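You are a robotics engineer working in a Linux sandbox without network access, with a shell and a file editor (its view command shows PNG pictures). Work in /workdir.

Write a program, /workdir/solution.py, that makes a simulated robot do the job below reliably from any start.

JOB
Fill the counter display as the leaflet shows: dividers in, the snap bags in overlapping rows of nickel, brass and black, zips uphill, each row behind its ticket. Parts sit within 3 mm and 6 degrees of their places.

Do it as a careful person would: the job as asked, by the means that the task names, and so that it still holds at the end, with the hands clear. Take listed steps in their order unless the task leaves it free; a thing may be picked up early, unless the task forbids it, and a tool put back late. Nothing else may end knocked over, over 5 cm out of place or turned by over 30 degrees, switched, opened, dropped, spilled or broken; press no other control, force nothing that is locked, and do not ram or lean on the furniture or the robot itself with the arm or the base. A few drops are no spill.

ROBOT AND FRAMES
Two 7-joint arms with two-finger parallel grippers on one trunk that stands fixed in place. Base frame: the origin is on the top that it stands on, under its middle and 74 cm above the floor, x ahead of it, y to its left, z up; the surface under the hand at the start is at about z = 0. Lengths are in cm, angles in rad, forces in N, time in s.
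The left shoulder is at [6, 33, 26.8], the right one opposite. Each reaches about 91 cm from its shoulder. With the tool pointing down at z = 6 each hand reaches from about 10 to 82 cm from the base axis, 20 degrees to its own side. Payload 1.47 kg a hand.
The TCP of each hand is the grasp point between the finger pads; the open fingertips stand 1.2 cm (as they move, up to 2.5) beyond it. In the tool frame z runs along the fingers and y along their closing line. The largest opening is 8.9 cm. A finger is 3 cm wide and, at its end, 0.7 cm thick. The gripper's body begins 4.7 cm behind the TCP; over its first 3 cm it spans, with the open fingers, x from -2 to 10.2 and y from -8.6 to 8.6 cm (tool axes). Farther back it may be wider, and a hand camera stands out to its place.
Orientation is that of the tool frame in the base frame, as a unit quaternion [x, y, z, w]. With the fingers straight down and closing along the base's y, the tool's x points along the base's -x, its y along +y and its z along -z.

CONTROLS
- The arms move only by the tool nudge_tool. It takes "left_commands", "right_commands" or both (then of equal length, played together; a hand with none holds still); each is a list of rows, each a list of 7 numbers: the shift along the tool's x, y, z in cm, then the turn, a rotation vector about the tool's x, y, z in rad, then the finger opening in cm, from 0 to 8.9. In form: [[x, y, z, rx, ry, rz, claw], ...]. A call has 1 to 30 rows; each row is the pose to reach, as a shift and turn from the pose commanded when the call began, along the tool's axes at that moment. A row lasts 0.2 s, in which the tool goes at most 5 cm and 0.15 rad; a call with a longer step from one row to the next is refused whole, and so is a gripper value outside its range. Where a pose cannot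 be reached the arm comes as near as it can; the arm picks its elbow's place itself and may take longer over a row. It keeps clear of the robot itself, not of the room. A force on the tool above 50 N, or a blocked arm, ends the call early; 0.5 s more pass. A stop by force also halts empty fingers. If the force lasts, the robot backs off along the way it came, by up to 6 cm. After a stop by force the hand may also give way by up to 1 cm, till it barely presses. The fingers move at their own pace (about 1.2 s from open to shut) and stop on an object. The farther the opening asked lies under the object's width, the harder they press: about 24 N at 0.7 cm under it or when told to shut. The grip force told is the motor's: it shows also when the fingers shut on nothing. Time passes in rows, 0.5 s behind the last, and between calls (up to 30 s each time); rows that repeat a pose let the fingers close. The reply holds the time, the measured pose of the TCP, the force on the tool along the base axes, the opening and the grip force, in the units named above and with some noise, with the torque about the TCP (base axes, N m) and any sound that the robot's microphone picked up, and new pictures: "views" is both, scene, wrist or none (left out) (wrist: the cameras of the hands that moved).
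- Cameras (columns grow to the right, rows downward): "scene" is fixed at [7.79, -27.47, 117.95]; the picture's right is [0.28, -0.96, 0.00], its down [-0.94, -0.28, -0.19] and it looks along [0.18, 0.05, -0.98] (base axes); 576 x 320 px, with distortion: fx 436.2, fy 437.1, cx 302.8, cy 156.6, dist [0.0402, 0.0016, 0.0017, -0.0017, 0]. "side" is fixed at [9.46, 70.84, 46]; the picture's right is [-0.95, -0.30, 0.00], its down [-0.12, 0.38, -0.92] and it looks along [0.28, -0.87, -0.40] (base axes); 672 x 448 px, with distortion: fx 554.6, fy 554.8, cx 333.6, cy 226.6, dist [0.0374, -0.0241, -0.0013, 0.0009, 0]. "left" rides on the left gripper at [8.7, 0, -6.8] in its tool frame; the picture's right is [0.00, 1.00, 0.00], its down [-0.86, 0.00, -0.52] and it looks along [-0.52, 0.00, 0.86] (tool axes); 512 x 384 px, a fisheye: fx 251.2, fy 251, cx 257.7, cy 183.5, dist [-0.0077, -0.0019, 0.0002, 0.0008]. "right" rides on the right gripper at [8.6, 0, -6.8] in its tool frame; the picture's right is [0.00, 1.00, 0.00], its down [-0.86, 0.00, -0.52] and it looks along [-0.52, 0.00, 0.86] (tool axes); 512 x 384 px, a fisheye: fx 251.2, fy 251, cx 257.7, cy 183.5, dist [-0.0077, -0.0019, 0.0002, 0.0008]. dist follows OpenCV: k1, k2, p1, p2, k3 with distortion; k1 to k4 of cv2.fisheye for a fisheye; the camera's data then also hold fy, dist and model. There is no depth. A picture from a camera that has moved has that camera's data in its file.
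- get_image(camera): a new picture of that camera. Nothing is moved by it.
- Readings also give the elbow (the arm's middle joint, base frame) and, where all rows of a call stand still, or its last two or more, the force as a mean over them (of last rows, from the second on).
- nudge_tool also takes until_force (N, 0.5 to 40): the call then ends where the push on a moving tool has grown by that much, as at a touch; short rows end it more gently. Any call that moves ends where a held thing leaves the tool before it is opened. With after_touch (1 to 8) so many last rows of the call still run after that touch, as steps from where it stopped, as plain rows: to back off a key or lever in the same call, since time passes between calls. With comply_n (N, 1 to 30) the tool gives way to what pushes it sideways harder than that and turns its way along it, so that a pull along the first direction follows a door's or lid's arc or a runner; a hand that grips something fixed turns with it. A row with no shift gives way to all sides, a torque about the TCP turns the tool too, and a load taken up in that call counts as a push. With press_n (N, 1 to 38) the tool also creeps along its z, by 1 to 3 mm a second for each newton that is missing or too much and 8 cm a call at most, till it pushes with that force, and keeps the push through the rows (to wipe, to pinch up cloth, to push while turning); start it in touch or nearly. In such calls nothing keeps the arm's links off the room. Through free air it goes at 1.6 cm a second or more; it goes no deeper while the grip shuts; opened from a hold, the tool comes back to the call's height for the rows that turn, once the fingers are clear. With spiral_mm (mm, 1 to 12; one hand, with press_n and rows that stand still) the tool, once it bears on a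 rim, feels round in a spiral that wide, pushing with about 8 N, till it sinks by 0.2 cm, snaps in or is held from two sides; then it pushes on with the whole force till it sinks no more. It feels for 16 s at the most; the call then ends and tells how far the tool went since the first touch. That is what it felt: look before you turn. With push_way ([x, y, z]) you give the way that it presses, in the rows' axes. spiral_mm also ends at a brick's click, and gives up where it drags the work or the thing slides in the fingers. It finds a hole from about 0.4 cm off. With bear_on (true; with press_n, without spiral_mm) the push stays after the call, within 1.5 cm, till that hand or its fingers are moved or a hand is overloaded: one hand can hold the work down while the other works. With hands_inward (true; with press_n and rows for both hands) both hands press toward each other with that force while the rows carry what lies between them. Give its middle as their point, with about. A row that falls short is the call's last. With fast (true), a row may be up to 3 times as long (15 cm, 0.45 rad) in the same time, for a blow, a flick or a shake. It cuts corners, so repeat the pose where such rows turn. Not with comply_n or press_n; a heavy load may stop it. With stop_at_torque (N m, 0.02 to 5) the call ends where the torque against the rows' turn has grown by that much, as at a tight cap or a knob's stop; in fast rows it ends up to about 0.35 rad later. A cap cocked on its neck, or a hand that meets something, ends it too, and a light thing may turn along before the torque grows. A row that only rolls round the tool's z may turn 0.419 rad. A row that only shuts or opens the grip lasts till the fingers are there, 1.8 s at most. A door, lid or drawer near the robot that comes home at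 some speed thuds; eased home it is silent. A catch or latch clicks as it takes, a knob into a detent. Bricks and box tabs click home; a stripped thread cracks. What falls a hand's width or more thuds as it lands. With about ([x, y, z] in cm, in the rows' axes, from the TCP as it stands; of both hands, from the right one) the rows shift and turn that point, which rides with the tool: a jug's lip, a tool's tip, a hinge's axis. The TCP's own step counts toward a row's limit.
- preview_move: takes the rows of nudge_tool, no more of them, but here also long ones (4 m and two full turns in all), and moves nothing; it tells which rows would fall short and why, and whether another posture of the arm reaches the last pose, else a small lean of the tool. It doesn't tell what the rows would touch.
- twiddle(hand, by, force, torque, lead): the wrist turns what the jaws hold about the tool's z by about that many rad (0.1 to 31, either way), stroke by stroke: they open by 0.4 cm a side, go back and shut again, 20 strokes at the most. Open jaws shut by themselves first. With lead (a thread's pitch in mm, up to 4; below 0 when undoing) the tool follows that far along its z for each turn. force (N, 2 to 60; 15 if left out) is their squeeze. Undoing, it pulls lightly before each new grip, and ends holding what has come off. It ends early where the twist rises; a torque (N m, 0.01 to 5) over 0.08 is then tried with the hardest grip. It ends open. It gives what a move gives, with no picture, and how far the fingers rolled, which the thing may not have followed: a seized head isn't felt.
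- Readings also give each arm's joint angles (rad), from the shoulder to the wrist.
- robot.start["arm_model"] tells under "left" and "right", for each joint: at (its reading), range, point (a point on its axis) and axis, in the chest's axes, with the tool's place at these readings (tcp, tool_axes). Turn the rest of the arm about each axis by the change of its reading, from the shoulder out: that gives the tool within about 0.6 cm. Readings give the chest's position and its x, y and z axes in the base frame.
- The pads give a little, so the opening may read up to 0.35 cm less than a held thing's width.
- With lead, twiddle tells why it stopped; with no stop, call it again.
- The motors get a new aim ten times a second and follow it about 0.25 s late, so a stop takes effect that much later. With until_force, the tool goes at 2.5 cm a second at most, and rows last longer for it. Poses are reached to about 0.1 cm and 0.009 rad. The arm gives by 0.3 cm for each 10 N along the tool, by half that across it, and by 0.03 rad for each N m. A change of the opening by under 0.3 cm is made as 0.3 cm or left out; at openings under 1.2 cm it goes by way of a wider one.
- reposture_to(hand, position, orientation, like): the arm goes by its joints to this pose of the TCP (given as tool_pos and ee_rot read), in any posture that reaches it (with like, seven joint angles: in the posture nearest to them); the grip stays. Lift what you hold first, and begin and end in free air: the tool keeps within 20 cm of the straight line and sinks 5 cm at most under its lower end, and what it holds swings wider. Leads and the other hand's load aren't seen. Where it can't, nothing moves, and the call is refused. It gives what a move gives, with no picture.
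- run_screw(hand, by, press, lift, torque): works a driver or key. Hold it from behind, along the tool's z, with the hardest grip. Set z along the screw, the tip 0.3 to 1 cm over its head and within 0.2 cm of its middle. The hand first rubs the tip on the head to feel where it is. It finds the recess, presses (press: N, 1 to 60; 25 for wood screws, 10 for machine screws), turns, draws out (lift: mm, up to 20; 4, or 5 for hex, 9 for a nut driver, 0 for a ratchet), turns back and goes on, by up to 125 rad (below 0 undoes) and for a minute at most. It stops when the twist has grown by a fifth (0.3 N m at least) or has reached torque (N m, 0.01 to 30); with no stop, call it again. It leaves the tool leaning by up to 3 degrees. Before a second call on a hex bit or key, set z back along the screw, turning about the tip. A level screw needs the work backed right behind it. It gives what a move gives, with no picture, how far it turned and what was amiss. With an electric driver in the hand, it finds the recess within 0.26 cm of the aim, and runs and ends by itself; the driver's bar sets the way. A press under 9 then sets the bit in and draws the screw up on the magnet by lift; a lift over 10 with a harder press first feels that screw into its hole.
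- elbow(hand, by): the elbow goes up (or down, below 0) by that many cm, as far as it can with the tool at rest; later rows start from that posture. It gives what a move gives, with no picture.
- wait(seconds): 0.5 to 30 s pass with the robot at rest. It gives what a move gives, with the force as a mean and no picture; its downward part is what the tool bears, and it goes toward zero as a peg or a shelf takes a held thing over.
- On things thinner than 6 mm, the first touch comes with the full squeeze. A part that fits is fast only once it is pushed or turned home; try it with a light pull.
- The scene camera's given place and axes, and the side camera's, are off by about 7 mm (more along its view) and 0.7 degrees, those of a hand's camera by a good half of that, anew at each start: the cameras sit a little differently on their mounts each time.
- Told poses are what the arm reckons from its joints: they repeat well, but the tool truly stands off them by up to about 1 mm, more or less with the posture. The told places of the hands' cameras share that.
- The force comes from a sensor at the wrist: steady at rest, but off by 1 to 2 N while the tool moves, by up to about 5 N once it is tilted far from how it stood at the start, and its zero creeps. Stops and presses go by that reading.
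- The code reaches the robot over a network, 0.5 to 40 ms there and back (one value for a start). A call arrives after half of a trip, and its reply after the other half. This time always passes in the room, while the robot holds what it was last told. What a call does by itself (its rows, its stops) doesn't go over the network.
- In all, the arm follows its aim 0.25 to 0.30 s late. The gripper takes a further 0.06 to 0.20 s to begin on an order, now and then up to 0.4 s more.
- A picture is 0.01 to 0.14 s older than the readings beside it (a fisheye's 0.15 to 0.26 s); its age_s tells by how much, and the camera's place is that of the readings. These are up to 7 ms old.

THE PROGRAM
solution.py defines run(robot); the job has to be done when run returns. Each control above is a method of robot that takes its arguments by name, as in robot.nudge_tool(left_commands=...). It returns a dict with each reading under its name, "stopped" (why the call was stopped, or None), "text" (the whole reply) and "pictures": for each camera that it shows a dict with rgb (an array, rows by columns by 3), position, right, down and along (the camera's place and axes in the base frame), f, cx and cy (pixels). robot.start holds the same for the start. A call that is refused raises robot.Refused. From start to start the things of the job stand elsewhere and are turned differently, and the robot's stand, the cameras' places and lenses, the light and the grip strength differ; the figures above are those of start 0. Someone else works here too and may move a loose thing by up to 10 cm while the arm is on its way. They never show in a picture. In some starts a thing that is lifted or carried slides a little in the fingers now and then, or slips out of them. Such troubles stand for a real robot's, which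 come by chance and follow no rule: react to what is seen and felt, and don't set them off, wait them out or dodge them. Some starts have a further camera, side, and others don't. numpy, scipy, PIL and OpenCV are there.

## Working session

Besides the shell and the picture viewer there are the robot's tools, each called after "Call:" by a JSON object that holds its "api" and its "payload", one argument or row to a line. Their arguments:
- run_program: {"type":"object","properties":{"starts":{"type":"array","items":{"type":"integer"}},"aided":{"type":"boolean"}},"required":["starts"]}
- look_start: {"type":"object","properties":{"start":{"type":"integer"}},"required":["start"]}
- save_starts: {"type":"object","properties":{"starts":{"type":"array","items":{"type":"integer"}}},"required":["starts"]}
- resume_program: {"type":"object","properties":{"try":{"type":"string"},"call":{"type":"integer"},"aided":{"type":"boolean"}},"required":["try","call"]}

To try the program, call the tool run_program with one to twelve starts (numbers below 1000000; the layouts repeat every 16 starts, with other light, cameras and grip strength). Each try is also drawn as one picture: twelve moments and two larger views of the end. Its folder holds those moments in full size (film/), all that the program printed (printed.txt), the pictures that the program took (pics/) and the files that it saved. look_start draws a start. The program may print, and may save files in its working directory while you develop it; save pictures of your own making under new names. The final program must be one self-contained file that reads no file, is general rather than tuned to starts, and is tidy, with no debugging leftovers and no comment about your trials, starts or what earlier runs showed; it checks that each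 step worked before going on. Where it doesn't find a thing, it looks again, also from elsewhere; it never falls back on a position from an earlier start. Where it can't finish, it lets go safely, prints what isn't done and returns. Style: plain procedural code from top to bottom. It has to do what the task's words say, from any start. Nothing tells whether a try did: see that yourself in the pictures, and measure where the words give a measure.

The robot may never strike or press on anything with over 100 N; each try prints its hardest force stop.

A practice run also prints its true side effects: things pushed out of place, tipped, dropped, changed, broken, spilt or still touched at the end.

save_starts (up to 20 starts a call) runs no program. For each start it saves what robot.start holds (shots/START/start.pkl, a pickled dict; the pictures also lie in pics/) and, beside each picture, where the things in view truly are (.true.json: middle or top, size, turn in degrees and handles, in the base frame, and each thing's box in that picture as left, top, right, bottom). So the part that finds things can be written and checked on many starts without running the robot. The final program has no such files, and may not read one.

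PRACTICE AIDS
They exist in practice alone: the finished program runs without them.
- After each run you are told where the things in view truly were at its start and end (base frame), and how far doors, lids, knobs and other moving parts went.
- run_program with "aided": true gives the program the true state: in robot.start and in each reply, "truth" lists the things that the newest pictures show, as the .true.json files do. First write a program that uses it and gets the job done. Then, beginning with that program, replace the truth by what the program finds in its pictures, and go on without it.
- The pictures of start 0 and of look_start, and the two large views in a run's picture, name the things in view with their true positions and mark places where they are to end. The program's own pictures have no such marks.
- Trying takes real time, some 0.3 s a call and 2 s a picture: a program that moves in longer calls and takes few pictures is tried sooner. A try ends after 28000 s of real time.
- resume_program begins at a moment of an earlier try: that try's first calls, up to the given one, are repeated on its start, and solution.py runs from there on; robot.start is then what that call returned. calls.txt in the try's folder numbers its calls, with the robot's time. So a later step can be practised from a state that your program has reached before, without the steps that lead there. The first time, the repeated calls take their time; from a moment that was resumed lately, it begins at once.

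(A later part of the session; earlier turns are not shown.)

```bash
cd /workdir/dev; cat p3_cam.py p4_see.py
```

```text
# ---------------------------------------------------------------- cameras

def make_view(picture):
    axes = Rotation.from_matrix(np.stack([picture['right'], picture['down'], picture['along']], 1)).as_matrix()
    camera = np.array(picture['position'], float), axes
    return {'rgb': np.ascontiguousarray(picture['rgb']), 'told': camera, 'camera': camera, 'hand': None,
            'focal': np.array([picture['f'], picture.get('fy', picture['f'])]),
            'centre': np.array([picture['cx'], picture['cy']]), 'fisheye': picture.get('model') == 'fisheye',
            'dist': np.r_[picture.get('dist', []), np.zeros(5)]}


def remount(view, mount):
    """Apply a hand camera's mounting error (shift and turn in its own axes) to a view."""
    view['camera'] = chain(view['told'], (mount[:3], rotmat(mount[3:])))
    return view


def snap(st, hand):
    """A picture from a hand's camera, once the arm has come to rest."""
    settle(st, hand, st['robot'].wait(seconds=0.5), st['aim'][hand])
    view, tool = make_view(st['robot'].get_image(camera=hand)['pictures'][hand]), pose_now(st, hand)
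    view.update(hand=hand, gap=gap_now(st, hand), tool=tool, told=chain(tool, st['lens'][hand]))
    st['view'] = remount(view, st['mount'][hand])
    return view


def project(view, points):
    q = (points - view['camera'][0]) @ view['camera'][1]
    k = view['dist']
    if view['fisheye']:
        r = np.hypot(q[..., 0], q[..., 1]) + 1e-12
        angle = np.arctan2(r, q[..., 2])
        a2 = angle * angle
        xy = q[..., :2] * (angle * (1 + a2 * (k[0] + a2 * (k[1] + a2 * (k[2] + a2 * k[3])))) / r)[..., None]
    else:
        a, b = (np.clip(q[..., i] / np.maximum(q[..., 2], 1e-3), -1.2, 1.2) for i in (0, 1))
        r2 = a * a + b * b
        s = 1 + r2 * (k[0] + r2 * (k[1] + r2 * k[4]))
        xy = np.stack([a * s + 2 * k[2] * a * b + k[3] * (r2 + 2 * a * a),
                       b * s + k[2] * (r2 + 2 * b * b) + 2 * k[3] * a * b], -1)
    return view['centre'] + view['focal'] * xy


def sample(image, pixels, fill=0):
    pixels = np.asarray(pixels, np.float32)
    flat = pixels.reshape(-1, pixels.shape[-2], 2)
    out = cv2.remap(image, flat[..., 0], flat[..., 1], cv2.INTER_LINEAR, borderValue=fill)
    return out.reshape(pixels.shape[:-1] + image.shape[2:])


def open_pixels(view):
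    """1 where the picture shows the room, 0 outside the lens's circle and where the hand itself is."""
    if 'open' not in view:
        height, width = view['rgb'].shape[:2]
        mask = np.zeros((height, width), np.uint8)
        mask[2:-2, 2:-2] = 1
        if view['hand']:
            rows, cols = np.mgrid[:height, :width]
            mask[np.hypot(cols - width / 2, rows - height / 2) > 0.485 * width] = 0
            g, tip = view['gap'] / 2, fingertip(view['gap'])
            parts = [corners((-2, 0, 2.4), np.linspace(-6, 6, 7), (-4.4, -7))]
            for side in (-1, 1):
                parts.append(corners((-1.8, 1.9), (side * (g - 0.15), side * (g + 1.05)), (tip + 0.15, tip - 6)))
                parts.append(np.r_[corners((-1.8, 2.1), (side * (g - 0.6), side * (g + 1.8)), (tip - 3.7, tip - 7)),
                                   corners((-1.5, 1.8), (side * (g + 5),), (tip - 5.6, tip - 8))])
            for part in parts:
                outline = project(view, apply(view['tool'], part)).astype(np.float32)
                cv2.fillConvexPoly(mask, cv2.convexHull(outline).round().astype(np.int32), 0)
        view['open'] = mask.astype(np.float32)
    return view['open']


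def look_pose(st, hand, target, distance, heading, pitch):
    """The tool's pose that puts the target a little above the picture's middle, clear of the fingers."""
    rot = tool_down(heading, pitch)
    eye, axes = st['lens'][hand]
    return np.asarray(target, float) - rot @ (eye + distance * axes @ [0, -0.12, 1]), rot


def look(st, hand, target, distance, headings=None, pitch=-0.45):
    """Picture the target from the easiest of the headings. Returns the view, or None."""
    headings = np.arange(8) * np.pi / 4 if headings is None else headings
    gap, here = gap_now(st, hand), joints_now(st, hand)
    for lean in (pitch, pitch + 0.35, pitch + 0.7):
        options = []
        for heading in headings:
            pose = look_pose(st, hand, target, distance, heading, lean)
            pose[0][2] = max(pose[0][2], CARRY_FLOOR + 2.5 if st['surveyed'] else HIGH)
            found = postures(st, hand, [pose], gap)
            if found:
                options.append((min(o[0] + effort(o[1], here) for o in found), pose, found))
        for _, pose, found in sorted(options, key=lambda o: o[0])[:3]:
            if travel(st, hand, pose, found):
                return snap(st, hand)
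    return None


# ---------------------------------------------------------------- finding things in pictures

# Layers of a picture: four measures, then colour classes that run from 0 to 1.
LIGHT, HAZE, TINT, GLARE, BLUE, YELLOW, GREY, WOOD, WHITE, DARK = range(10)


def ramp(values, low, high):
    return np.clip((values - low) / (high - low), 0, 1)


def layers(view):
    """The picture's colours, judged against the table's wood so that light and colour cast drop out."""
    if 'layers' not in view:
        rgb = cv2.GaussianBlur(view['rgb'].astype(np.float32), (0, 0), 0.6)
        tint = np.log((rgb[..., 2] + 6) / (rgb[..., 0] + 6))
        lit = (open_pixels(view) > 0) & (rgb.sum(2) > 120) & (rgb.max(2) < 250)
        counts, bins = np.histogram(tint[lit], 70, (-1.0, -0.3))
        likely = ndimage.gaussian_filter1d(counts + 1.0, 3) * np.exp(-((bins[1:] + 0.6) / 0.2) ** 2)
        tint -= bins[np.argmax(likely)]
        table = rgb[lit & (np.abs(tint) < 0.06)]
        wood = np.median(table, axis=0) if len(table) > 200 else np.array([155.0, 124.0, 84.0])
        haze = rgb[..., 2] / wood[2] - rgb[..., 0] / wood[0]
        grey = ramp(tint, 0.15, 0.35) * ramp(tint, 0.85, 0.7)
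        yellow = ndimage.grey_closing(ramp(haze, -0.02, -0.12) * ramp(tint, -0.05, -0.25), 5)
        glare = cv2.GaussianBlur((view['rgb'][..., 0] / wood[0]) ** 2.2, (0, 0), 0.6)
        light = 0.7 * np.sqrt(rgb.sum(2) / wood.sum())
        dark = ndimage.grey_closing(ramp(light, 0.58, 0.3) * ramp(tint, -0.2, -0.06), 5)
        view['layers'] = np.array([light, 0.5 * haze, 0.4 * tint, 0.3 * glare, ramp(tint, 0.8, 0.95), yellow, grey,
                                   ramp(np.abs(tint), 0.3, 0.17), ramp(haze, 0.1, 0.5) * grey, dark], np.float32)
    return view['layers']


def values_at(view, layer, points):
    """A layer's values at points of the room; nan where the picture doesn't show them."""
    pixels = project(view, points)
    return np.where(sample(open_pixels(view), pixels) > 0.99, sample(layers(view)[layer], pixels), np.nan)


def pattern(*groups):
    """A template from groups of (points, layer, weight of the whole group)."""
    return (np.vstack([g[0] for g in groups]), np.concatenate([[g[1]] * len(g[0]) for g in groups]),
            np.concatenate([[g[2] / len(g[0])] * len(g[0]) for g in groups]))


def outline(half_x, half_y, z, step):
    xs, ys = (np.linspace(-h, h, int(2 * h / step) + 2) for h in (half_x, half_y))
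    return np.r_[corners(xs, (-half_y, half_y), (z,)), corners((-half_x, half_x), ys[1:-1], (z,))]


def search(views, template, frame, reach, cell, yaws, blockers=(), count=1, spacing=3.0):
    """The best places and turns of a template in a frame's plane, within reach of its origin, as (score, pose)."""
    points, kinds, weights = template
    pad = int(np.hypot(points[:, 0], points[:, 1]).max() / cell) + 2
    xs, ys = (cell * np.arange(-int(r / cell) - pad, int(r / cell) + pad + 1) for r in np.broadcast_to(reach, 2))
    coarse = apply(frame, np.stack(np.broadcast_arrays(xs[::4, None], ys[None, ::4], 2.0), -1))
    clear = [cv2.resize((~hidden(v['camera'][0], coarse, blockers)).astype(np.float32), (len(ys), len(xs)))
             for v in views]
    maps = {}
    for z in np.unique(points[:, 2]):
        grid = apply(frame, np.stack(np.broadcast_arrays(xs[:, None], ys[None, :], z), -1))
        totals, shares = dict.fromkeys(kinds[points[:, 2] == z], 0.0), 0.003
        for view, free in zip(views, clear):
            pixels = project(view, grid).astype(np.float32)
            nearness = (30 / np.linalg.norm(grid - view['camera'][0], axis=-1)) ** 3
            share = (sample(open_pixels(view), pixels) * free * nearness).astype(np.float32)
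            shares = shares + share
            for kind in totals:
                totals[kind] = totals[kind] + share * sample(layers(view)[kind], pixels)
        maps.update({(z, kind): total / shares for kind, total in totals.items()})
    rows, cols = len(xs) - 2 * pad, len(ys) - 2 * pad
    best, best_yaw = np.full((rows, cols), -9.0, np.float32), np.zeros((rows, cols))
    for yaw in yaws:
        score = np.zeros((rows, cols), np.float32)
        steps = (points @ turn(Z, yaw).T / cell).round().astype(int) + pad
        for (i, j, _), z, kind, weight in zip(steps, points[:, 2], kinds, weights):
            score += np.float32(weight) * maps[z, kind][i:i + rows, j:j + cols]
        best_yaw[score > best] = yaw
        best = np.maximum(best, score)
    found = []
    for _ in range(count):
        i, j = np.unravel_index(np.argmax(best), best.shape)
        found.append((float(best[i, j]), chain(frame, flat_pose(xs[pad + i], ys[pad + j], best_yaw[i, j]))))
        best[np.hypot(np.arange(rows)[:, None] - i, np.arange(cols) - j) * cell < spacing] = -9
    return found


def degrees(low, high, step):
    return np.radians(np.arange(low, high + step / 2, step))


def edge(a, b, across, layer, pieces, band=0.0, seen_from=(0, 0, 0)):
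    """A straight edge that is brighter toward across or, with band, a dark (below 0: bright) stripe that half wide."""
    ends = np.linspace(a, b, pieces + 1)
    return np.array([[*ends[i], *ends[i + 1], *across, *seen_from, layer, band] for i in range(pieces)], float)


def measure(view, pose, edges, reach, blockers):
    """Where a picture shows the edges: their middles, the pixels found, the pixel normals and the contrasts."""
    middle, eye = (edges[:, :3] + edges[:, 3:6]) / 2, view['camera'][0]
    facing = (((apply(invert(pose), eye) - middle) * edges[:, 9:12]).sum(1) > 1.3) | ~edges[:, 9:12].any(1)
    points = apply(pose, np.linspace(edges[:, :3], edges[:, 3:6], 7, axis=1))
    line = project(view, points)
    seen = (sample(open_pixels(view), line) > 0.99) & ~hidden(eye, points, blockers)
    along = line[:, -1] - line[:, 0]
    length = np.linalg.norm(along, axis=1)
    normal = along[:, ::-1] * [-1, 1] / (length[:, None] + 1e-9)
    scale = ((project(view, apply(pose, middle + 0.1 * edges[:, 6:9])) - line[:, 3]) * normal).sum(1) / 0.1
    use = facing & seen[:, 1:-1].all(1) & (length > 0.8) & (np.abs(scale) > 2.5)
    if not use.any():
        return np.zeros((0, 3)), np.zeros((0, 2)), np.zeros((0, 2)), np.zeros(0)
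    line, normal = line[use], (normal * np.sign(scale)[:, None])[use]
    layer, band, index = edges[use, 12].astype(int), edges[use, 13], np.arange(use.sum())
    half, steps = np.maximum(np.abs(scale[use] * band), 0.9), np.arange(-reach, reach + 0.01, 0.25)
    image = np.dstack(layers(view)[:4])

    def rise_at(offset, sign):
        ends = []
        for side in (1, -1):
            spots = line[:, :, None] + (steps + offset[:, None] + side)[:, None, :, None] * normal[:, None, None]
            spots = spots.astype(np.float32).reshape(len(index), -1, 2)
            values = cv2.remap(image, spots[..., 0], spots[..., 1], cv2.INTER_CUBIC, borderMode=cv2.BORDER_REPLICATE)
            ends.append(values.reshape(len(index), 7, len(steps), 4).mean(1))
        return sign[:, None] * (ends[0] - ends[1])[index, :, layer]

    stripe = (rise_at(half, np.sign(band)) + rise_at(-half, -np.sign(band))) / 2
    response = np.where(band[:, None] == 0, rise_at(0 * half, np.ones(len(index))), stripe)
    top = np.argmax(response, 1)
    k = np.clip(top, 1, len(steps) - 2)
    before, peak, after = (response[index, k + d] for d in (-1, 0, 1))
    offset = steps[k] + 0.25 * np.clip((before - after) / (2 * (before - 2 * peak + after) - 1e-9), -1, 1)
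    return middle[use], line[:, 3] + offset[:, None] * normal, normal, np.where(top == k, peak, 0)


def fit(view, first, edges, reaches, slack, blockers=(), own=()):
    """Fit a thing's edges to a picture; slack is how far each of its six coordinates is likely to be off.

    Returns the pose, the share of the edges in sight that agree with it, and their number."""
    values, slack, pose = np.zeros(6), np.array(slack, float), first

    def misses(values):
        pose = chain(first, (values[:3], rotmat(values[3:])))
        return pose, ((project(view, apply(pose, middle)) - pixel) * normal).sum(1)

    def cost(values):
        miss = misses(values)[1][strong] / width
        return np.r_[np.sign(miss) * np.sqrt(np.log1p(miss ** 2)) * max(width / 0.3, 1), values / slack]

    for reach in reaches:
        middle, pixel, normal, contrast = measure(view, pose, edges, reach, [*blockers, *(placed(pose, s) for s in own)])
        strong, width = contrast > 0.025, reach / 5
        if strong.sum() < 3:
            return pose, 0.0, 0
        values = least_squares(cost, values, x_scale=slack, max_nfev=10).x
        pose, miss = misses(values)
    agree = strong & (np.abs(miss) < 1)
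    return pose, agree.mean(), int(agree.sum())


# ---------------------------------------------------------------- the display and the leaflets

def ramp_z(tier, y):
    return FLOOR_Z + (y - RAMP_Y[tier]) * np.tan(SLOPE)


def display_edges():
    rows = []
    for side in (-1, 1):
        x = side * SLOT_X
        for tier, (near, far, pieces) in enumerate([(-7, -3.9, 3), (-1.2, 1.9, 3), (4.6, 10.2, 5)]):
            rows.append(edge([x, near, ramp_z(tier, near)], [x, far, ramp_z(tier, far)], X, LIGHT, pieces, 0.205))
        rows.append(edge([side * 12.56, -9, 3.32], [side * 12.56, 8, 3.32], -side * X, HAZE, 10, 0, -side * X))
    for x in LANE_X.values():
        for tier, y in enumerate(STRIP_Y):
            z = ramp_z(tier, y)
            rows.append(edge([x - 3.3, y, z], [x + 3.3, y, z], [0, -0.93, -0.37], LIGHT, 4))
        mouth = np.array([x, POCKET_Y, POCKET_Z])
        rows.append(edge(mouth - 2.6 * X, mouth + 2.6 * X, Y, LIGHT, 4, 0.24))
        rows.append(edge(mouth + [-3.2, -0.68, 0], mouth + [3.2, -0.68, 0], Y, HAZE, 4, 0, 5 * Y))
        for end in (-X, X):
            rows.append(edge(mouth + 3.11 * end - 0.12 * Y, mouth + 3.11 * end + 0.12 * Y, end, LIGHT, 1))
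            rows.append(edge(mouth + 3.57 * end - 0.5 * Y, mouth + 3.57 * end + 0.5 * Y, -end, LIGHT, 1, 0, end / 3))
    rows.append(edge([-12, 11.38, 4.51], [12, 11.38, 4.51], -Y, HAZE, 12, 0, -Y))
    rows.append(edge([-12, -11.35, 0], [12, -11.35, 0], Z, HAZE, 12, 0, -Y))
    return np.vstack(rows)


def display_solids():
    boxes = [((-12.45, 12.45), (-11.3, 11.3), (0, 0.35)), ((-12.45, 12.45), (11.1, 11.3), (0, 4.45)),
             ((-12.45, 12.45), (-9.5, -9.3), (0, 2.6)), ((-12.45, -12.25), (-9.5, 11.3), (0, 3.25)),
             ((12.25, 12.45), (-9.5, 11.3), (0, 3.25))]
    ramps = [[[x, y, z] for x in (-12.2, 12.2) for y in RAMP_Y[k:k + 2] for z in (0, ramp_z(k, y) - 0.05)]
             for k in range(3)]
    return [solid(corners(*box)) for box in boxes] + [solid(np.array(points)) for points in ramps]


DISPLAY_EDGES, DISPLAY_SOLIDS = display_edges(), display_solids()
DISPLAY_PATTERN = pattern((outline(11.7, 10.4, 3.0, 2.0), BLUE, 1), (outline(13.6, 12.4, 3.0, 2.0), BLUE, -1))
LEAFLET = solid(np.array([[x, y, z] for x in (-22.5, 22.5) for y, z in ((-10.7, 0), (4.5, 27.5), (10, 0))]))
LEAFLET_PATTERN = pattern(
    (corners(np.linspace(-20, 20, 15), (-8.8,), (0.5,)), WOOD, -0.4),
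    (np.array([[x, -9.4 + 0.553 * z, z] for x in (-20, -10, 0, 10, 20) for z in (4, 9, 16, 24)]), WOOD, -0.6),
    (corners(np.linspace(-20, 20, 15), (-10.8,), (0.5,)), WOOD, 0.6),
    (np.array([[x, -9.4 + 0.553 * z, z] for x in (-22.2, 22.2) for z in (0.5, 4, 9)]), WOOD, 0.4))
FLAT = (1, 1, 0.1, 0.003, 0.003, 0.1)
FREE = (1, 1, 0.5, 0.02, 0.02, 0.1)


def fit_display(st, view, guess, reaches, slack=FLAT, blockers=()):
    """The display's pose and how well it agrees with the picture."""
    contents = [placed(spot, part['solid']) for part, spot in st['done']]
    pose, share, count = fit(view, guess, DISPLAY_EDGES, reaches, slack, [*st['stand'], *blockers],
                             DISPLAY_SOLIDS + contents)
    return pose, share if count >= 12 else 0.0


def spot_display(st, view, centre, blockers=()):
    """Search a picture for the display, turned any way. Returns its pose, or None."""
    score, rough = search([view], DISPLAY_PATTERN, flat_pose(*centre[:2], 0), 16, 0.3, degrees(0, 178, 2))[0]
    if score < 0.3:
        return None
    reach = np.clip(250 / np.linalg.norm(view['camera'][0] - rough[0]), 6, 12)
    fits = [fit_display(st, view, turned(rough, k * np.pi / 2), (reach, reach, 4, 2), FREE, blockers) for k in range(4)]
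    pose, share = max(fits, key=lambda f: f[1])
    return pose if share > 0.65 else None


def level(pose):
    return flat_pose(*pose[0][:2], yaw_of(pose[1]))


def calibrate(st, hand, sightings):
    """Work out a hand camera's mounting error from the display's poses in several pictures."""
    seen = [(view['told'], chain(invert(view['camera']), pose)) for view, pose in sightings]

    def misses(values):
        mount, display = (values[:3], rotmat(values[3:6])), invert(flat_pose(*values[6:]))
        gaps = [chain(display, chain(chain(told, mount), local)) for told, local in seen]
        return np.concatenate([values[:3] / 0.3, values[3:6] / 0.006, values[9:] / 0.05]
                              + [np.r_[shift / 0.06, rotvec(rot) / 0.003] for shift, rot in gaps])

    last = sightings[-1][1]
    values = least_squares(misses, np.r_[np.zeros(6), last[0][:2], yaw_of(last[1]), 0], loss='soft_l1', f_scale=3).x
    st['mount'][hand], st['display'] = values[:6], flat_pose(*values[6:9])


# ---------------------------------------------------------------- the parts

COLOUR = {'nickel': GREY, 'brass': YELLOW, 'black': GREY}
PILE_INSIDE = np.r_[outline(1.9, 2.5, 1.0, 0.8), outline(0.9, 1.3, 1.0, 1.2)]
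PILE_AROUND = outline(2.9, 3.5, 1.0, 0.8)
PILE_RIM = {colour: pattern(*[(outline(2.3 + d, 2.93 + d, 0.9, 0.3), colour, -0.5 * np.sign(d))
                              for d in (-0.3, -0.12, 0.12, 0.3)]) for colour in (GREY, YELLOW)}
FLAP_INSIDE = np.r_[corners(np.linspace(-2, 2, 11), (4.8,), (0.9,)), corners((-2.2, 2.2), np.r_[3.5:4.8:5j], (0.9,))]
FLAP_AROUND = np.r_[corners(np.linspace(-2, 2, 11), (5.6,), (0.9,)), corners((-2.95, 2.95), np.r_[3.5:4.8:5j], (0.9,))]
DIVIDER_TOP = np.r_[corners(np.r_[-9.6:-2.6:8j, 2.6:9.6:8j], (0,), (3.2,)), corners(np.r_[-1.2:1.2:4j], (0,), (5.0,))]
TICKET_FACE = corners(np.linspace(-2.6, 2.6, 7), (0,), (2.4, 3.1, 3.8))
TICKET_AROUND = np.r_[corners(np.linspace(-2.6, 2.6, 5), (-1.2, 1.2), (3.1,)), corners((-3.7, 3.7), (0,), (2.4, 3.1, 3.8))]


def top_edges(stretches, half):
    """The top of an upright plate as seen from above, from its stretches as (from, to, height)."""
    return np.vstack([edge([a, 0, z], [b, 0, z], Y, LIGHT, round((b - a) / 1.1), -half) for a, b, z in stretches])


def grip_on(heading, pitch, tip, reach=2.35):
    """The tool's pose in a part's frame, from the lowest point of the fingertips."""
    rot = tool_down(heading, pitch)
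    return np.array(tip, float) + 1.5 * abs(np.sin(pitch)) * Z - reach * rot[:, 2], rot


def divider():
    top = np.vstack([top_edges([(-9.7, -2.6, 3.2), (-1.3, 1.3, 5.0), (2.6, 9.7, 3.2)], 0.15)]
                    + 5 * [edge([10 * end, -0.08, 3.2], [10 * end, 0.08, 3.2], -end * X, LIGHT, 1) for end in (-1, 1)])
    sides = [edge([3 * end, 0.15 * side, 3.2], [9.7 * end, 0.15 * side, 3.2], -side * Y, GLARE, 10)
             for end in (-1, 1) for side in (-1, 1)]
    ends = 7 * [edge([10 * end, -0.08, 3.2], [10 * end, 0.08, 3.2], -end * X, GLARE, 1) for end in (-1, 1)]
    beside = np.r_[DIVIDER_TOP + 0.9 * Y, DIVIDER_TOP - 0.9 * Y]
    within, beyond = (corners((-b, -a, a, b), (0,), (3.2,)) for a, b in ((9.4, 9.8), (10.3, 10.8)))
    return {'name': 'divider', 'kind': 'divider', 'finish': None,
            'pattern': pattern((DIVIDER_TOP, WHITE, 0.8), (beside, WHITE, -1.2), (within, WHITE, 0.5), (beyond, WHITE, -0.5)),
            'yaws': degrees(0, 178, 2), 'look': (21, -0.45, (0.35, -0.35)),
            'edges': top, 'top edges': top, 'held edges': np.vstack(sides + ends), 'seen from above': X + Y,
            'grips': [(4 * abs(pitch), grip_on(heading, pitch, (0, 0, 3.4)))
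                      for heading in (0, np.pi) for pitch in (0, -0.2, 0.2, -0.4)],
            'open': 2.0, 'shut': 0.0, 'width': 0.3, 'release': 1.4, 'camera floor': 6.2, 'lead': 0, 'aside': 0,
            'way in': ((-0.2, 5.3), (-0.2, 4.5), (-0.2, 2.9), (0.08, 2.9), (0.03, -0.15)), 'allowed': 0.7, 'top': 5.0,
            'tries': ((0, 0), (0.15, 0), (-0.15, 0), (0, 0.1), (0, -0.1), (0.3, 0), (-0.3, 0)),
            'points': corners(np.linspace(-10, 10, 7), (0,), (0.4, 3.2)),
            'solid': solid(np.r_[corners((-10, 10), (-0.35, 0.35), (0.4, 3.3)),
                                 corners((-1.7, 1.7), (-0.35, 0.35), (5.1,))])}


def ticket(finish):
    """Each finish has a layer in which it stands out from the wood, as brighter (1) or darker (-1)."""
    colour, layer, sign = {'nickel': (GREY, TINT, 1), 'brass': (YELLOW, HAZE, -1), 'black': (DARK, LIGHT, -1)}[finish]
    rim = [edge([3.03 * end, 0, 1.8], [3.03 * end, 0, 3.9], -sign * end * X, layer, 3) for end in (-1, 1)]
    rim.append(edge([-2.8, 0, 4.13], [2.8, 0, 4.13], -sign * Z, layer, 5))
    held = []
    for end in (-X, X):
        held += [edge(3 * end + 0.7 * Z, 3 * end + 3.7 * Z, Y, layer, 3, -0.1 * sign, end),
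                 edge(3 * end + [0, -0.05, 0.4], 3 * end + [0, 0.05, 0.4], -sign * end, layer, 1, 0, 4 * end),
                 edge(0.2 * end + 4 * Z, 2.8 * end + 4 * Z, Y, layer, 4, -0.1 * sign),
                 edge(3 * end + [0, -0.05, 4], 3 * end + [0, 0.05, 4], -sign * end, layer, 1, 0, -4 * end)]
    return {'name': finish + ' ticket', 'kind': 'ticket', 'finish': finish,
            'pattern': pattern((TICKET_FACE, colour, 1), (TICKET_AROUND, colour, -1.2)),
            'yaws': degrees(0, 175, 5), 'look': (20, 0.25, (1.25, 1.57, 1.9)),
            'edges': np.vstack(rim), 'held edges': np.vstack(held), 'seen from above': Y,
            'top edges': top_edges([(-2.7, 2.7, 4.0)], 0.1),
            'grips': [(3 * abs(pitch), grip_on(heading, pitch, (2.4 * np.cos(heading) * -pitch, 0, 2.8)))
                      for heading in (0, np.pi) for pitch in (0, -0.25, 0.25, -0.5, 0.5, -0.7)],
            'open': 2.0, 'shut': 0.0, 'width': 0.2, 'release': 1.3, 'camera floor': 5.6, 'lead': 0, 'aside': -1.6,
            'way in': ((-1.6, 4.0), (0, 1.8), (0, -0.1)), 'allowed': 0.55, 'top': 4.0, 'tries': ((0, 0), (0.2, 0), (-0.2, 0)),
            'points': corners((-3, 0, 3), (0,), (0.4, 4.0)),
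            'solid': solid(corners((-3.3, 3.3), (-0.4, 0.4), (0.4, 4.1)))}


def bag(finish, tier=0):
    """Beside the dividers' tabs, the fingers must lean toward the bag's foot for the knuckles to stay clear."""
    colour = COLOUR[finish]
    leans = (0.19, 0.36, 0.52) if tier else (0.19, 0.36, 0.52, 0.75, 0)
    return {'name': finish + ' bag', 'kind': 'bag', 'finish': finish,
            'pattern': pattern((PILE_INSIDE, colour, 1), (PILE_AROUND, colour, -1)),
            'yaws': degrees(0, 170, 10), 'look': (18, -0.45, (0.8, 1.57, 2.35)),
            'grips': [(12 * (lean - 0.19) ** 2, grip_on(side * np.pi / 2, -side * lean, (0, 0, 0.25), 2.3))
                      for side in (1, -1) for lean in leans],
            'open': 6.8, 'shut': 4.15, 'width': 4.8, 'release': 5.4, 'camera floor': 6.2, 'lead': 1.0, 'aside': 0,
            'seen from above': X, 'points': corners((-2.6, 2.6), (-3.3, 1, 5.5), (0, 1.8)),
            'solid': solid(corners((-2.6, 2.6), (-3.3, 3.6), (-0.1, 1.8)))}


def shine(views, pose, inside, around, percentile):
    """How bright a part is against what lies around it."""
    ratios = []
    for view in views:
        part, rest = (values_at(view, LIGHT, apply(pose, points)) for points in (inside, around))
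        if np.isfinite(part).mean() > 0.6 and np.isfinite(rest).mean() > 0.3:
            ratios.append((np.nanpercentile(part, percentile) / np.nanmedian(rest)) ** 2)
    return np.median(ratios) if ratios else np.nan


def wrong_finish(part, views, pose):
    """Nickel and black share a tint; they differ in brightness."""
    if part['finish'] not in ('nickel', 'black'):
        return False
    if part['kind'] == 'bag':
        bright = shine(views, pose, PILE_INSIDE, outline(3.1, 3.7, 1.0, 0.8), 70) / 0.68
    else:
        bright = shine(views, pose, TICKET_FACE, TICKET_AROUND, 50) / 0.42
    return bright < 1 if part['finish'] == 'nickel' else bright > 1


def flap(view, pose):
    """How clearly the clear film of a zip flap stands out beyond the pile's +y end."""
    steps = values_at(view, HAZE, apply(pose, FLAP_INSIDE)) - values_at(view, HAZE, apply(pose, FLAP_AROUND))
    return np.nanmedian(steps) if np.isfinite(steps).sum() > 7 else np.nan


def fit_pile(view, part, rough, reach, swing_degrees):
    """A pile's exact pose near a rough one, as (score, pose)."""
    yaws = degrees(-swing_degrees, swing_degrees, 1.0)
    return search([view], PILE_RIM[COLOUR[part['finish']]], rough, reach, 0.05, yaws)[0]
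```

```bash
cd /workdir/dev; cat p5_job.py
```

```text
# ---------------------------------------------------------------- looking around

SWEEP = ((0, 0), (4, 28), (4, -28), (-14, 36), (-14, -36), (18, -34), (18, 30), (-16, 0))
ZONE = 52.0
HOVER = 7.5


def look_any(st, target, distance, headings=None, pitch=-0.45):
    return (look(st, st['main'], target, distance, headings, pitch)
            or look(st, other(st['main']), target, distance, headings, pitch))


def sweep(st, distance, offsets):
    """Pictures of the table around the display."""
    views = [look_any(st, st['display'][0] + [*offset, 0], distance) for offset in offsets]
    return [view for view in views if view]


def find_display(st):
    """Find the display roughly with the fixed camera, then exactly from above. Returns that view."""
    for attempt in range(3):
        scene = make_view(st['robot'].get_image(camera='scene')['pictures']['scene'])
        found = search([scene], DISPLAY_PATTERN, flat_pose(40, 0, 0), (40, 100), 0.7, degrees(0, 175, 5), (), 2, 15)
        places = [pose[0] for score, pose in found if score > 0.15]
        if attempt == 2:
            places += [np.array([32.0, y, 0]) for y in (0, -25, 25, -50, 50, -75, 75)]
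        for place in places:
            st['main'] = min(HANDS, key=lambda h: apart(place, st['arms'][h]['base']))
            view = look(st, st['main'], place, 42)
            pose = view and spot_display(st, view, place)
            if pose:
                st['display'] = level(pose)
                return view
        take_over(st, HANDS[attempt % 2])
        park(st, HANDS[attempt % 2])
    raise Setback('the display is nowhere to be seen')


def calibrate_hand(st, hand):
    """Picture the display from all sides, to learn how a hand's camera sits on its mount."""
    sightings = []
    for quarter in range(4):
        headings = yaw_of(st['display'][1]) + quarter * np.pi / 2 + np.array([-0.4, 0.4])
        view = look(st, hand, st['display'][0] + 2 * Z, 25, headings, -0.1)
        pose = view and spot_display(st, view, st['display'][0])
        if pose:
            sightings = [s for s in sightings if apart(s[1][0], pose[0]) < 1.5] + [(view, pose)]
            st['display'] = level(pose)
    if len(sightings) < 2:
        raise Setback(f"the {hand} hand's camera can't make out the display")
    calibrate(st, hand, sightings)
    note('calibrated', hand, len(sightings), st['mount'][hand], st['display'][0], np.degrees(yaw_of(st['display'][1])))  #dbg
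    st['calibrated'].append(hand)
    return [view for view, _ in sightings]


def survey(st):
    """Map the table from high up, then calibrate the camera of the hand that is nearer to the display.

    Whatever lies beyond the mapped zone counts as tall."""
    for hand in HANDS:
        rise(st, hand, HIGH)
    views = [find_display(st), *sweep(st, 44, SWEEP[1:3])]
    beyond = flat_pose(65, st['display'][0][1], 0)
    for score, rough in search(views, LEAFLET_PATTERN, beyond, (20, 40), 0.7, degrees(-150, -30, 3)):
        note('leaflet %.2f' % score, rough[0], np.degrees(yaw_of(rough[1])))  #dbg
        if score > 0.55:
            exact = search(views, LEAFLET_PATTERN, rough, 2, 0.25, degrees(-4, 4, 1))[0][1]
            st['tall'].append(placed(exact, LEAFLET))
    st['tall'] += [solid(corners((20, 100), beyond[0][1] + side * np.array([ZONE + 3, 160]), (0, 28))) for side in (-1, 1)]
    st['surveyed'] = True
    views += calibrate_hand(st, st['main'])
    st['views'] = [remount(view, st['mount'][view['hand']]) for view in views]


def is_loose(st, pose, views):
    """Whether a place lies on the open table, near the display and with bare wood around it."""
    local = apply(invert(st['display']), pose[0])
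    wood = np.concatenate([values_at(view, WOOD, apply(pose, outline(4.6, 4.6, 0.3, 1.0))) for view in views])
    return ((abs(local[0]) > 13 or abs(local[1]) > 12) and abs(pose[0][1] - st['display'][0][1]) < ZONE
            and clearance(pose[0] + Z, tall_solids(st)) > 0.3 and (wood > 0.5).sum() > 0.4 * np.isfinite(wood).sum())


def candidates(st, part, views, centre, reach, count):
    """Places on the open table that look like the part, as (score, pose), the best first."""
    found = search(views, part['pattern'], flat_pose(*centre[:2], 0), reach, 0.2, part['yaws'], tall_solids(st), count)
    found = [(score - 0.3 * wrong_finish(part, views, pose), pose) for score, pose in found if is_loose(st, pose, views)]
    return sorted([f for f in found if f[0] > 0.42], key=lambda f: -f[0])


def guesses(st, part):
    """Likely places of a part: from the first pictures of the table, then from new ones."""
    taken = [placed(pose, kind['solid']) for kind, pose in st['emptied']]
    found = [f for f in candidates(st, part, st['views'], st['display'][0], (36, ZONE), 24)
             if clearance(f[1][0] + Z, taken) > 0.8]
    note('guesses', part['name'], ['%.2f (%.0f,%.0f)' % (s, *p[0][:2]) for s, p in found[:5]])  #dbg
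    yield from [pose for kind, pose in st['emptied'][::-1] if kind['kind'] == part['kind'] == 'ticket'][:1]
    yield from [pose for score, pose in found[:3] if score > 0.7 * found[0][0]]
    for offset in SWEEP:
        for view in sweep(st, 34, [offset]):
            found = candidates(st, part, [view], view['camera'][0], 26, 12)
            note('sweep', offset, ['%.2f (%.0f,%.0f)' % (s, *p[0][:2]) for s, p in found[:5]])  #dbg
            yield from [pose for _, pose in found[:2]]


def refine(part, view, rough, edges):
    """A standing or lying part's exact pose near a rough one, or None if it isn't there."""
    if part['kind'] == 'bag':
        score, pose = fit_pile(view, part, rough, 0.9, 12)
        note('  pile %.2f' % score, pose[0], truth_error(part, pose))  #dbg
        return pose if score > 0.18 else None
    pose, share, count = fit(view, rough, part[edges], (6, 4, 2), (0.5, 0.5, 0.03, 0.002, 0.002, 0.05))
    note('  plate %.2f %d' % (share, count), pose[0], truth_error(part, pose))  #dbg
    return level(pose) if share >= 0.7 and count >= (3 if edges == 'top edges' else 6) else None


def recognise(st, part, view, near):
    """The exact pose of such a part in a picture, near the given place if there are several, or None."""
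    for _, rough in sorted(candidates(st, part, [view], near, 16, 10), key=lambda f: apart(f[1][0], near) / 40 - f[0])[:3]:
        rough = search([view], part['pattern'], rough, 0.6, 0.1, degrees(-6, 6, 1.5))[0][1]
        pose = refine(part, view, rough, 'edges')
        if pose and not wrong_finish(part, [view], pose):
            return pose
    return None


def inspect(st, part, guess):
    """Look closely at a likely place. Returns the part's pose, with a bag's zip toward +y, or None."""
    distance, pitch, slants = part['look']
    used = []
    for _ in range(4):
        headings = [yaw_of(guess[1]) + half + slant for half in (0, np.pi) for slant in slants]
        headings = [h for h in headings if all(abs(wrap(h - u)) > 0.15 for u in used)]
        view = look_any(st, guess[0] + 2 * Z, distance, headings, pitch) or look_any(st, guess[0] + Z, distance + 7)
        pose = view and recognise(st, part, view, guess[0])
        if pose is None:
            return None
        if apart(pose[0], guess[0]) < 4 and abs(wrap(yaw_of(pose[1]) - yaw_of(guess[1]), np.pi)) < 0.5:
            if part['kind'] != 'bag':
                return pose
            ahead, behind = flap(view, pose), flap(view, turned(pose, np.pi))
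            note('  flap %.3f %.3f shine %.2f' % (ahead, behind, shine([view], pose, PILE_INSIDE, outline(3.1, 3.7, 1.0, 0.8), 70)))  #dbg
            if max(ahead, behind) > 0.012 and max(ahead, behind) > 2.5 * min(ahead, behind):
                return pose if ahead > behind else turned(pose, np.pi)
            used.append(np.arctan2(-view['tool'][1][1, 0], -view['tool'][1][0, 0]))
        guess = pose
    return None


def track_display(st, view, blockers=(), trust=1.0):
    """Bring the display's pose up to date from a picture. Returns whether the picture showed it."""
    pose, share = fit_display(st, view, level(st['display']), (7, 4, 2), FLAT, blockers)
    if share < 0.65:
        pose = spot_display(st, view, st['display'][0], blockers)
    note('  display %.2f' % share, pose and pose[0], pose and np.degrees(yaw_of(pose[1])).round(2))  #dbg
    if pose is None:
        return False
    change = pose[0] - st['display'][0]
    st['display'] = shifted(pose, (trust - 1) * change) if np.linalg.norm(change) < 0.3 else pose
    return True


def bare(view, pose):
    """What share of the table under and around a bag at this pose is bare in the picture."""
    wood = values_at(view, WOOD, apply(pose, corners(np.r_[-4.5:4.5:10j], np.r_[-4:6:11j], (0.9,))))
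    return np.nan_to_num(wood, nan=0.7).mean()


# ---------------------------------------------------------------- picking and placing

def reach_for(st, hand, pose, gap, floor):
    """Postures in which the hand can come straight down to the pose with its camera above the floor's height."""
    if apply(pose, [10.2, 0, -5.9])[2] < floor:
        return []
    return postures(st, hand, [shifted(pose, HOVER * Z), pose], gap)


def choose(st, part, source, targets):
    """The easiest way to take a part to one of the targets, as (hand, grip, postures at the source, target)."""
    best, least = None, np.inf
    ways = [(penalty + 3 * (hand != st['main']), hand, grip) for hand in HANDS for penalty, grip in part['grips']]
    for penalty, hand, grip in sorted(ways, key=lambda w: w[0]):
        if penalty > least:
            break
        picks = reach_for(st, hand, chain(source, grip), part['open'], part['camera floor'])
        for extra, target in targets:
            if not picks or penalty + picks[0][0] + extra > least:
                continue
            puts = reach_for(st, hand, chain(chain(st['display'], target), grip), part['release'], 5.3)
            for pick, put in ((a, b) for a in picks for b in puts):
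                cost = penalty + extra + pick[0] + put[0] + effort(pick[1], put[1])
                if cost < least:
                    best, least = (hand, grip, [(p[0] + (p is not pick), p[1]) for p in picks], target), cost
    return best


def lower(st, hand, goal, force):
    """Go down gently till something firm is in the way. Returns how far the hand stays above the goal."""
    short = np.inf
    for _ in range(4):
        arrived = slide(st, hand, goal, 0.4, until_force=force)
        before, short = short, st['aim'][hand][0][2] - goal[0][2]
        note('  lower short %.2f' % short, st['now'][hand + '_contact_force']) if not arrived else 0  #dbg
        if arrived or short < 0.3 or before - short < 0.25:
            break
    return short


def let_go(st, hand, gap):
    """Open the fingers and draw the hand up."""
    st['load'] = None
    set_gap(st, hand, gap)
    rise(st, hand, st['aim'][hand][0][2] + HOVER + 1, 1.5)


def held_pose(part, view, hold):
    """A plate's pose in the hand as the picture shows it; it may have slid down."""
    expected = chain(view['tool'], hold)
    for sag in (2.0, 0.02):
        pose, share, count = fit(view, expected, part['held edges'], (9, 5, 3, 2), (0.4, 0.1, sag, 0.003, 0.003, 0.02))
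        if -1.8 < pose[0][2] - expected[0][2] < -0.4:
            break
    note('  held %.2f %d' % (share, count), chain(invert(expected), pose)[0], np.degrees(rotvec(chain(invert(expected), pose)[1])), view['gap'], 'TRUE', truth_held(part, expected))  #dbg
    if part['kind'] == 'divider' and share < 0.78:
        raise Setback("the divider doesn't sit straight in the fingers")
    return chain(invert(view['tool']), pose) if share >= 0.6 else hold


def pick(st, part, source, plan, opening):
    """Grasp and lift a part. Returns its pose in the hand."""
    hand, grip, options, _ = plan
    if hand not in st['calibrated']:
        calibrate_hand(st, hand)
    take_over(st, hand)
    set_gap(st, hand, opening)
    if not travel(st, hand, shifted(chain(source, grip), HOVER * Z), options):
        raise Setback(f"the hand can't get to the {part['name']}")
    seen = refine(part, snap(st, hand), source, 'top edges')
    shift, rot = chain(invert(source), seen or source)
    if seen is None or np.linalg.norm(shift) > 0.85:
        raise Setback(f"the {part['name']} is no longer where it was")
    seen = chain(source, (shift * part['seen from above'], np.eye(3) if part['kind'] == 'bag' else rot))
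    at = chain(seen, grip)
    if lower(st, hand, at, 5) > 0.6 or abs(set_gap(st, hand, part['shut']) - part['width']) > part['width'] / 10 + 0.1:
        note('  missed', gap_now(st, hand))  #dbg
        let_go(st, hand, opening)
        raise Setback(f"the fingers missed the {part['name']}")
    note('  gripped', gap_now(st, hand), st['now'][hand + '_grip_force'], st['now'][hand + '_contact_force'])  #dbg
    hold = invert(grip)
    st['emptied'].append((part, seen))
    st['load'] = {**part, 'from': at, 'points': apply(hold, part['points']),
                  'least gap': gap_now(st, hand) - min(0.35, part['width'] / 2)}
    slide(st, hand, shifted(st['aim'][hand], 1.5 * Z), 0.5)
    rise(st, hand, at[0][2] + HOVER + 0.5)
    return hold


def hover(st, part, hand, hold, target, heights=()):
    """Hold a part over its target and picture both, then from the lower heights. Returns the tool's pose at the target."""
    heights, at = list(heights), chain(chain(st['display'], target), invert(hold))
    for round_number in range(len(heights) + 4):
        over, here = shifted(at, st['display'][1] @ [0, part['aside'], 0]), st['aim'][hand]
        if apart(over[0], here[0]) > 1.8 or np.linalg.norm(rotvec(at[1].T @ here[1])) > 0.1:
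            rise(st, hand, at[0][2] + HOVER)
            if not travel(st, hand, shifted(over, HOVER * Z), reach_for(st, hand, at, part['release'], 0)):
                raise Setback(f"the {part['name']} can't be brought to its place")
        elif heights:
            slide(st, hand, shifted(over, heights.pop(0) * Z), 1.5)
        elif round_number:
            return at
        view = snap(st, hand)
        seen = hold if part['kind'] == 'bag' else held_pose(part, view, hold)
        load = placed(chain(view['tool'], seen), part['solid'])
        if not track_display(st, view, [load], 0.5 if part['kind'] == 'bag' else 1.0):
            raise Setback('the display is out of sight')
        seat = apply(st['display'], target[0]), level(st['display'])[1] @ target[1]
        at = chain(seat, invert(seen))
    raise Setback('the display keeps moving')


def feel_for_slot(st, hand):
    """Let the hand feel its way round on a rim until the ticket sinks into the slot."""
    still = [[0, 0, 0, 0, 0, 0, st['gap'][hand]]] * 2
    reply = st['robot'].nudge_tool(**{hand + '_commands': still}, press_n=6, spiral_mm=5,
                                   push_way=(-st['aim'][hand][1][2]).tolist())
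    note('  spiral', pose_now({'now': reply}, hand)[0] - pose_now(st, hand)[0], reply['time_s'] - st['now']['time_s'])  #dbg
    settle(st, hand, reply, pose_now(st, hand))


def press_home(st, part, hand, target):
    """Let go of a plate and press on its top with the shut fingers. Returns how far it stands too high."""
    here = st['aim'][hand]
    tips = apply(here, hand_points(0.0))[:, 2].min()
    top = shifted(here, (target[0][2] + part['top'] - tips) * Z)
    st['load'] = None
    set_gap(st, hand, part['release'])
    rise(st, hand, top[0][2] + 1.6, 1.0)
    set_gap(st, hand, 0.0)
    high = lower(st, hand, shifted(top, -0.8 * Z), 4) - 0.8
    note('  stands high by %.2f' % high)  #dbg
    rise(st, hand, top[0][2] + 2.0, 1.0)
    if high < -0.45:
        raise Setback(f"the {part['name']} has slipped over")
    return high


def insert(st, part, hand, hold, target):
    """Lower a plate into its slot, a little to one side after another if it catches."""
    for shift in part['tries']:
        at = hover(st, part, hand, hold, chain(target, ([*shift, 0], np.eye(3))), [part['way in'][0][1]])
        least = 2.85 - apply(at, hand_points(part['width']))[:, 2].min()
        *way, seat = [shifted(at, st['display'][1] @ [0, back, max(height, least)]) for back, height in part['way in']]
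        if all(lower(st, hand, goal, 3.5) < 0.4 for goal in way[1:]):
            if lower(st, hand, seat, 3.5) > part['allowed'] and part['kind'] == 'ticket':
                feel_for_slot(st, hand)
            held, load = st['aim'][hand], st['load']
            if held[0][2] - seat[0][2] < part['allowed']:
                if press_home(st, part, hand, target) < 0.35:
                    return
                set_gap(st, hand, part['release'])
                lower(st, hand, held, 4)
                set_gap(st, hand, part['shut'])
                st['load'] = load
        note('  insert failed', shift)  #dbg
        rise(st, hand, way[0][0][2], 0.5)
    raise Setback(f"the {part['name']} won't go into its slot")


def deliver(st, part, hand, hold, target):
    if part['kind'] == 'bag':
        at = hover(st, part, hand, hold, target)
        if not slide(st, hand, shifted(at, 4 * Z), 1.5) or lower(st, hand, at, 4) > 1.5:
            raise Setback(f"something is in the way of the {part['name']}")
        let_go(st, hand, part['release'])
    else:
        insert(st, part, hand, hold, target)
        rise(st, hand, st['aim'][hand][0][2] + HOVER - 2)


def set_down(st, hand, pose):
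    """Put the load down with the tool at the pose or, if the hand can't get there, right below it."""
    load = st['load']
    rise(st, hand, pose[0][2] + HOVER)
    if not travel(st, hand, shifted(pose, HOVER * Z), reach_for(st, hand, pose, load['release'], 0)):
        pose = shifted(st['aim'][hand], (pose[0][2] - st['aim'][hand][0][2]) * Z)
    lower(st, hand, pose, 4)
    let_go(st, hand, load['release'])


def relay(st, part, source, targets):
    """Carry a bag to a bare place from which it can be taken to a target. Returns its new pose, or None."""
    places = [pose for kind, pose in st['emptied'] if kind['kind'] == 'bag' and apart(pose[0], source[0]) > 9]
    for place in sorted(places, key=lambda p: apart(p[0], source[0])):
        ends = [(0, chain(invert(st['display']), pose)) for pose in (place, turned(place, np.pi))
                if choose(st, part, pose, targets)]
        plan = choose(st, part, source, ends)
        view = plan and look_any(st, place[0], 22)
        if view and bare(view, place) > 0.93:
            hold, place = pick(st, part, source, plan, part['open']), chain(st['display'], plan[3])
            note('  relay to', place[0])  #dbg
            set_down(st, plan[0], chain(place, invert(hold)))
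            return place
    return None


def drag(st, part, source, targets):
    """Draw a bag, with the fingertips on it, to where there is room to grasp it. Returns its new pose, or None."""
    goals = [shifted(source, length * way) for length in (4, 6.5) for way in RING]
    goals.sort(key=lambda goal: -bare(st['view'], goal) - 0.05 * min(clearance(goal[0] + Z, tall_solids(st)), 9))
    presses = [grip_on(heading, pitch, (0, 0, 1.7), 2.42) for pitch in (0, 0.12, 0.3, -0.3)
               for heading in np.arange(8) * np.pi / 4]
    for goal in [goal for goal in goals[:12] if choose(st, part, goal, targets)][:5] or goals[:2]:
        for hand, press in ((hand, press) for hand in (st['main'], other(st['main'])) for press in presses):
            at = chain(source, press)
            options = postures(st, hand, [shifted(at, HOVER * Z), at, chain(goal, press)], 0.0)
            if options:
                take_over(st, hand)
                set_gap(st, hand, 0.0)
                if travel(st, hand, shifted(at, HOVER * Z), options):
                    lower(st, hand, shifted(at, -0.6 * Z), 3)
                    slide(st, hand, shifted(st['aim'][hand], -0.2 * Z))
                    note('  drag', goal[0] - source[0], st['aim'][hand][0] - at[0], st['now'][hand + '_contact_force'])  #dbg
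                    slide(st, hand, shifted(st['aim'][hand], goal[0] - source[0]), 0.5)
                    note('  dragged', st['now'][hand + '_contact_force'])  #dbg
                    let_go(st, hand, 0.0)
                    return goal
    return None


def misfit(st, part, view, spot):
    """How far a part sits from its spot in the display: sideways, lengthways and turned."""
    expected = chain(st['display'], spot)
    if part['kind'] == 'bag':
        score, pose = fit_pile(view, part, expected, 1.2, 14)
    else:
        pose, score, _ = fit(view, expected, part['top edges'], (6, 4, 2), (0.3, 0.3, 0.3, 0.01, 0.02, 0.03))
    shift, rot = chain(invert(expected), pose)
    note('  misfit %.2f' % score, shift, np.degrees(rotvec(rot)), 'TRUE', truth_in_display(part, spot))  #dbg
    return score, shift, rot


def attempt(st, part, source, targets, failures):
    """Take a part one step on. Returns the target that it is now on, or else where to look for it next."""
    plan = choose(st, part, source, targets)
    note(part['name'], 'at', source[0], 'plan', plan and (plan[0], plan[1][1][:, 2], plan[2][0][1]))  #dbg
    if part['kind'] == 'bag' and (plan is None or failures == 3):
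        return None, (plan is None and relay(st, part, source, targets)) or drag(st, part, source, targets)
    if plan is None:
        return None, None
    hold = pick(st, part, source, plan, part['open'] if failures % 2 == 0 else part['release'] + 0.3)
    deliver(st, part, plan[0], hold, plan[3])
    return plan[3], None


def fill(st, part, spots):
    """Fetch a part and put it on one of the spots, given as (cost, pose in the display's frame)."""
    targets = [(cost, chain(spot, (part['lead'] * Y, np.eye(3)))) for cost, spot in spots]
    failures = 0
    for guess in guesses(st, part):
        while guess and failures < 7:
            source = inspect(st, part, guess)
            if not source:
                break
            if part['kind'] == 'ticket' and source[1][:, 1] @ source[0] < 0:
                source = turned(source, np.pi)
            try:
                target, guess = attempt(st, part, source, targets, failures)
            except Setback as reason:
                note('SETBACK', reason)  #dbg
                target, guess = None, source
                if 'slipped' in str(reason): after_slip(st, part)  #dbg
                if st['load']:
                    set_down(st, st['working'], st['load']['from'])
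            if target:
                spot = chain(target, (-part['lead'] * Y, np.eye(3)))
                st['done'].append((part, spot))
                view = snap(st, st['working'])
                track_display(st, view, trust=0.5)
                misfit(st, part, view, spot)
                return
            failures += 1
        if failures == 7:
            break
    raise Setback(f"no {part['name']} can be found and reached")


def bag_spot(finish, tier):
    rot = turn(X, SLOPE)
    return np.array([LANE_X[finish], RAMP_Y[tier], FLOOR_Z]) + rot @ [0, 3.5, 0.12], rot


def begin(robot):
    start = robot.start
    st = {'robot': robot, 'now': start, 'arms': {h: read_arm(start, h) for h in HANDS}, 'tall': [], 'done': [],
          'emptied': [], 'calibrated': [], 'surveyed': False, 'working': None, 'load': None,
          'gap': dict.fromkeys(HANDS, 8.9), 'mount': {h: np.zeros(6) for h in HANDS}, 'dice': np.random.default_rng(0)}
    st['aim'] = {h: pose_now(st, h) for h in HANDS}
    st['lens'] = {h: chain(invert(st['aim'][h]), make_view(start['pictures'][h])['told']) for h in HANDS}
    st['stand'] = stand_solids(st)
    return st


def divider_spots(st):
    free = [x for x in (-SLOT_X, SLOT_X) if all(abs(spot[0][0] - x) > 1 for _, spot in st['done'])]
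    return [(0, flat_pose(x, 0.9, yaw, 0.2)) for x in free for yaw in (np.pi / 2, -np.pi / 2)]


def ticket_spots(finish):
    return [(4 * half, flat_pose(LANE_X[finish], POCKET_Y, half * np.pi, 0.2)) for half in (0, 1)]


def run(robot):
    st = begin(robot)
    watch(st)  #dbg
    try:
        survey(st)
        for _ in range(2):
            fill(st, divider(), divider_spots(st))
        for tier in (2, 1, 0):
            for finish in FINISHES:
                fill(st, bag(finish, tier), [(0, bag_spot(finish, tier))])
        for finish in ('brass', 'black', 'nickel'):
            fill(st, ticket(finish), ticket_spots(finish))
        park(st, st['working'])
    except Setback as reason:
        print('Not finished:', reason)
    finally:  #dbg
        finish_log(st)  #dbg
```

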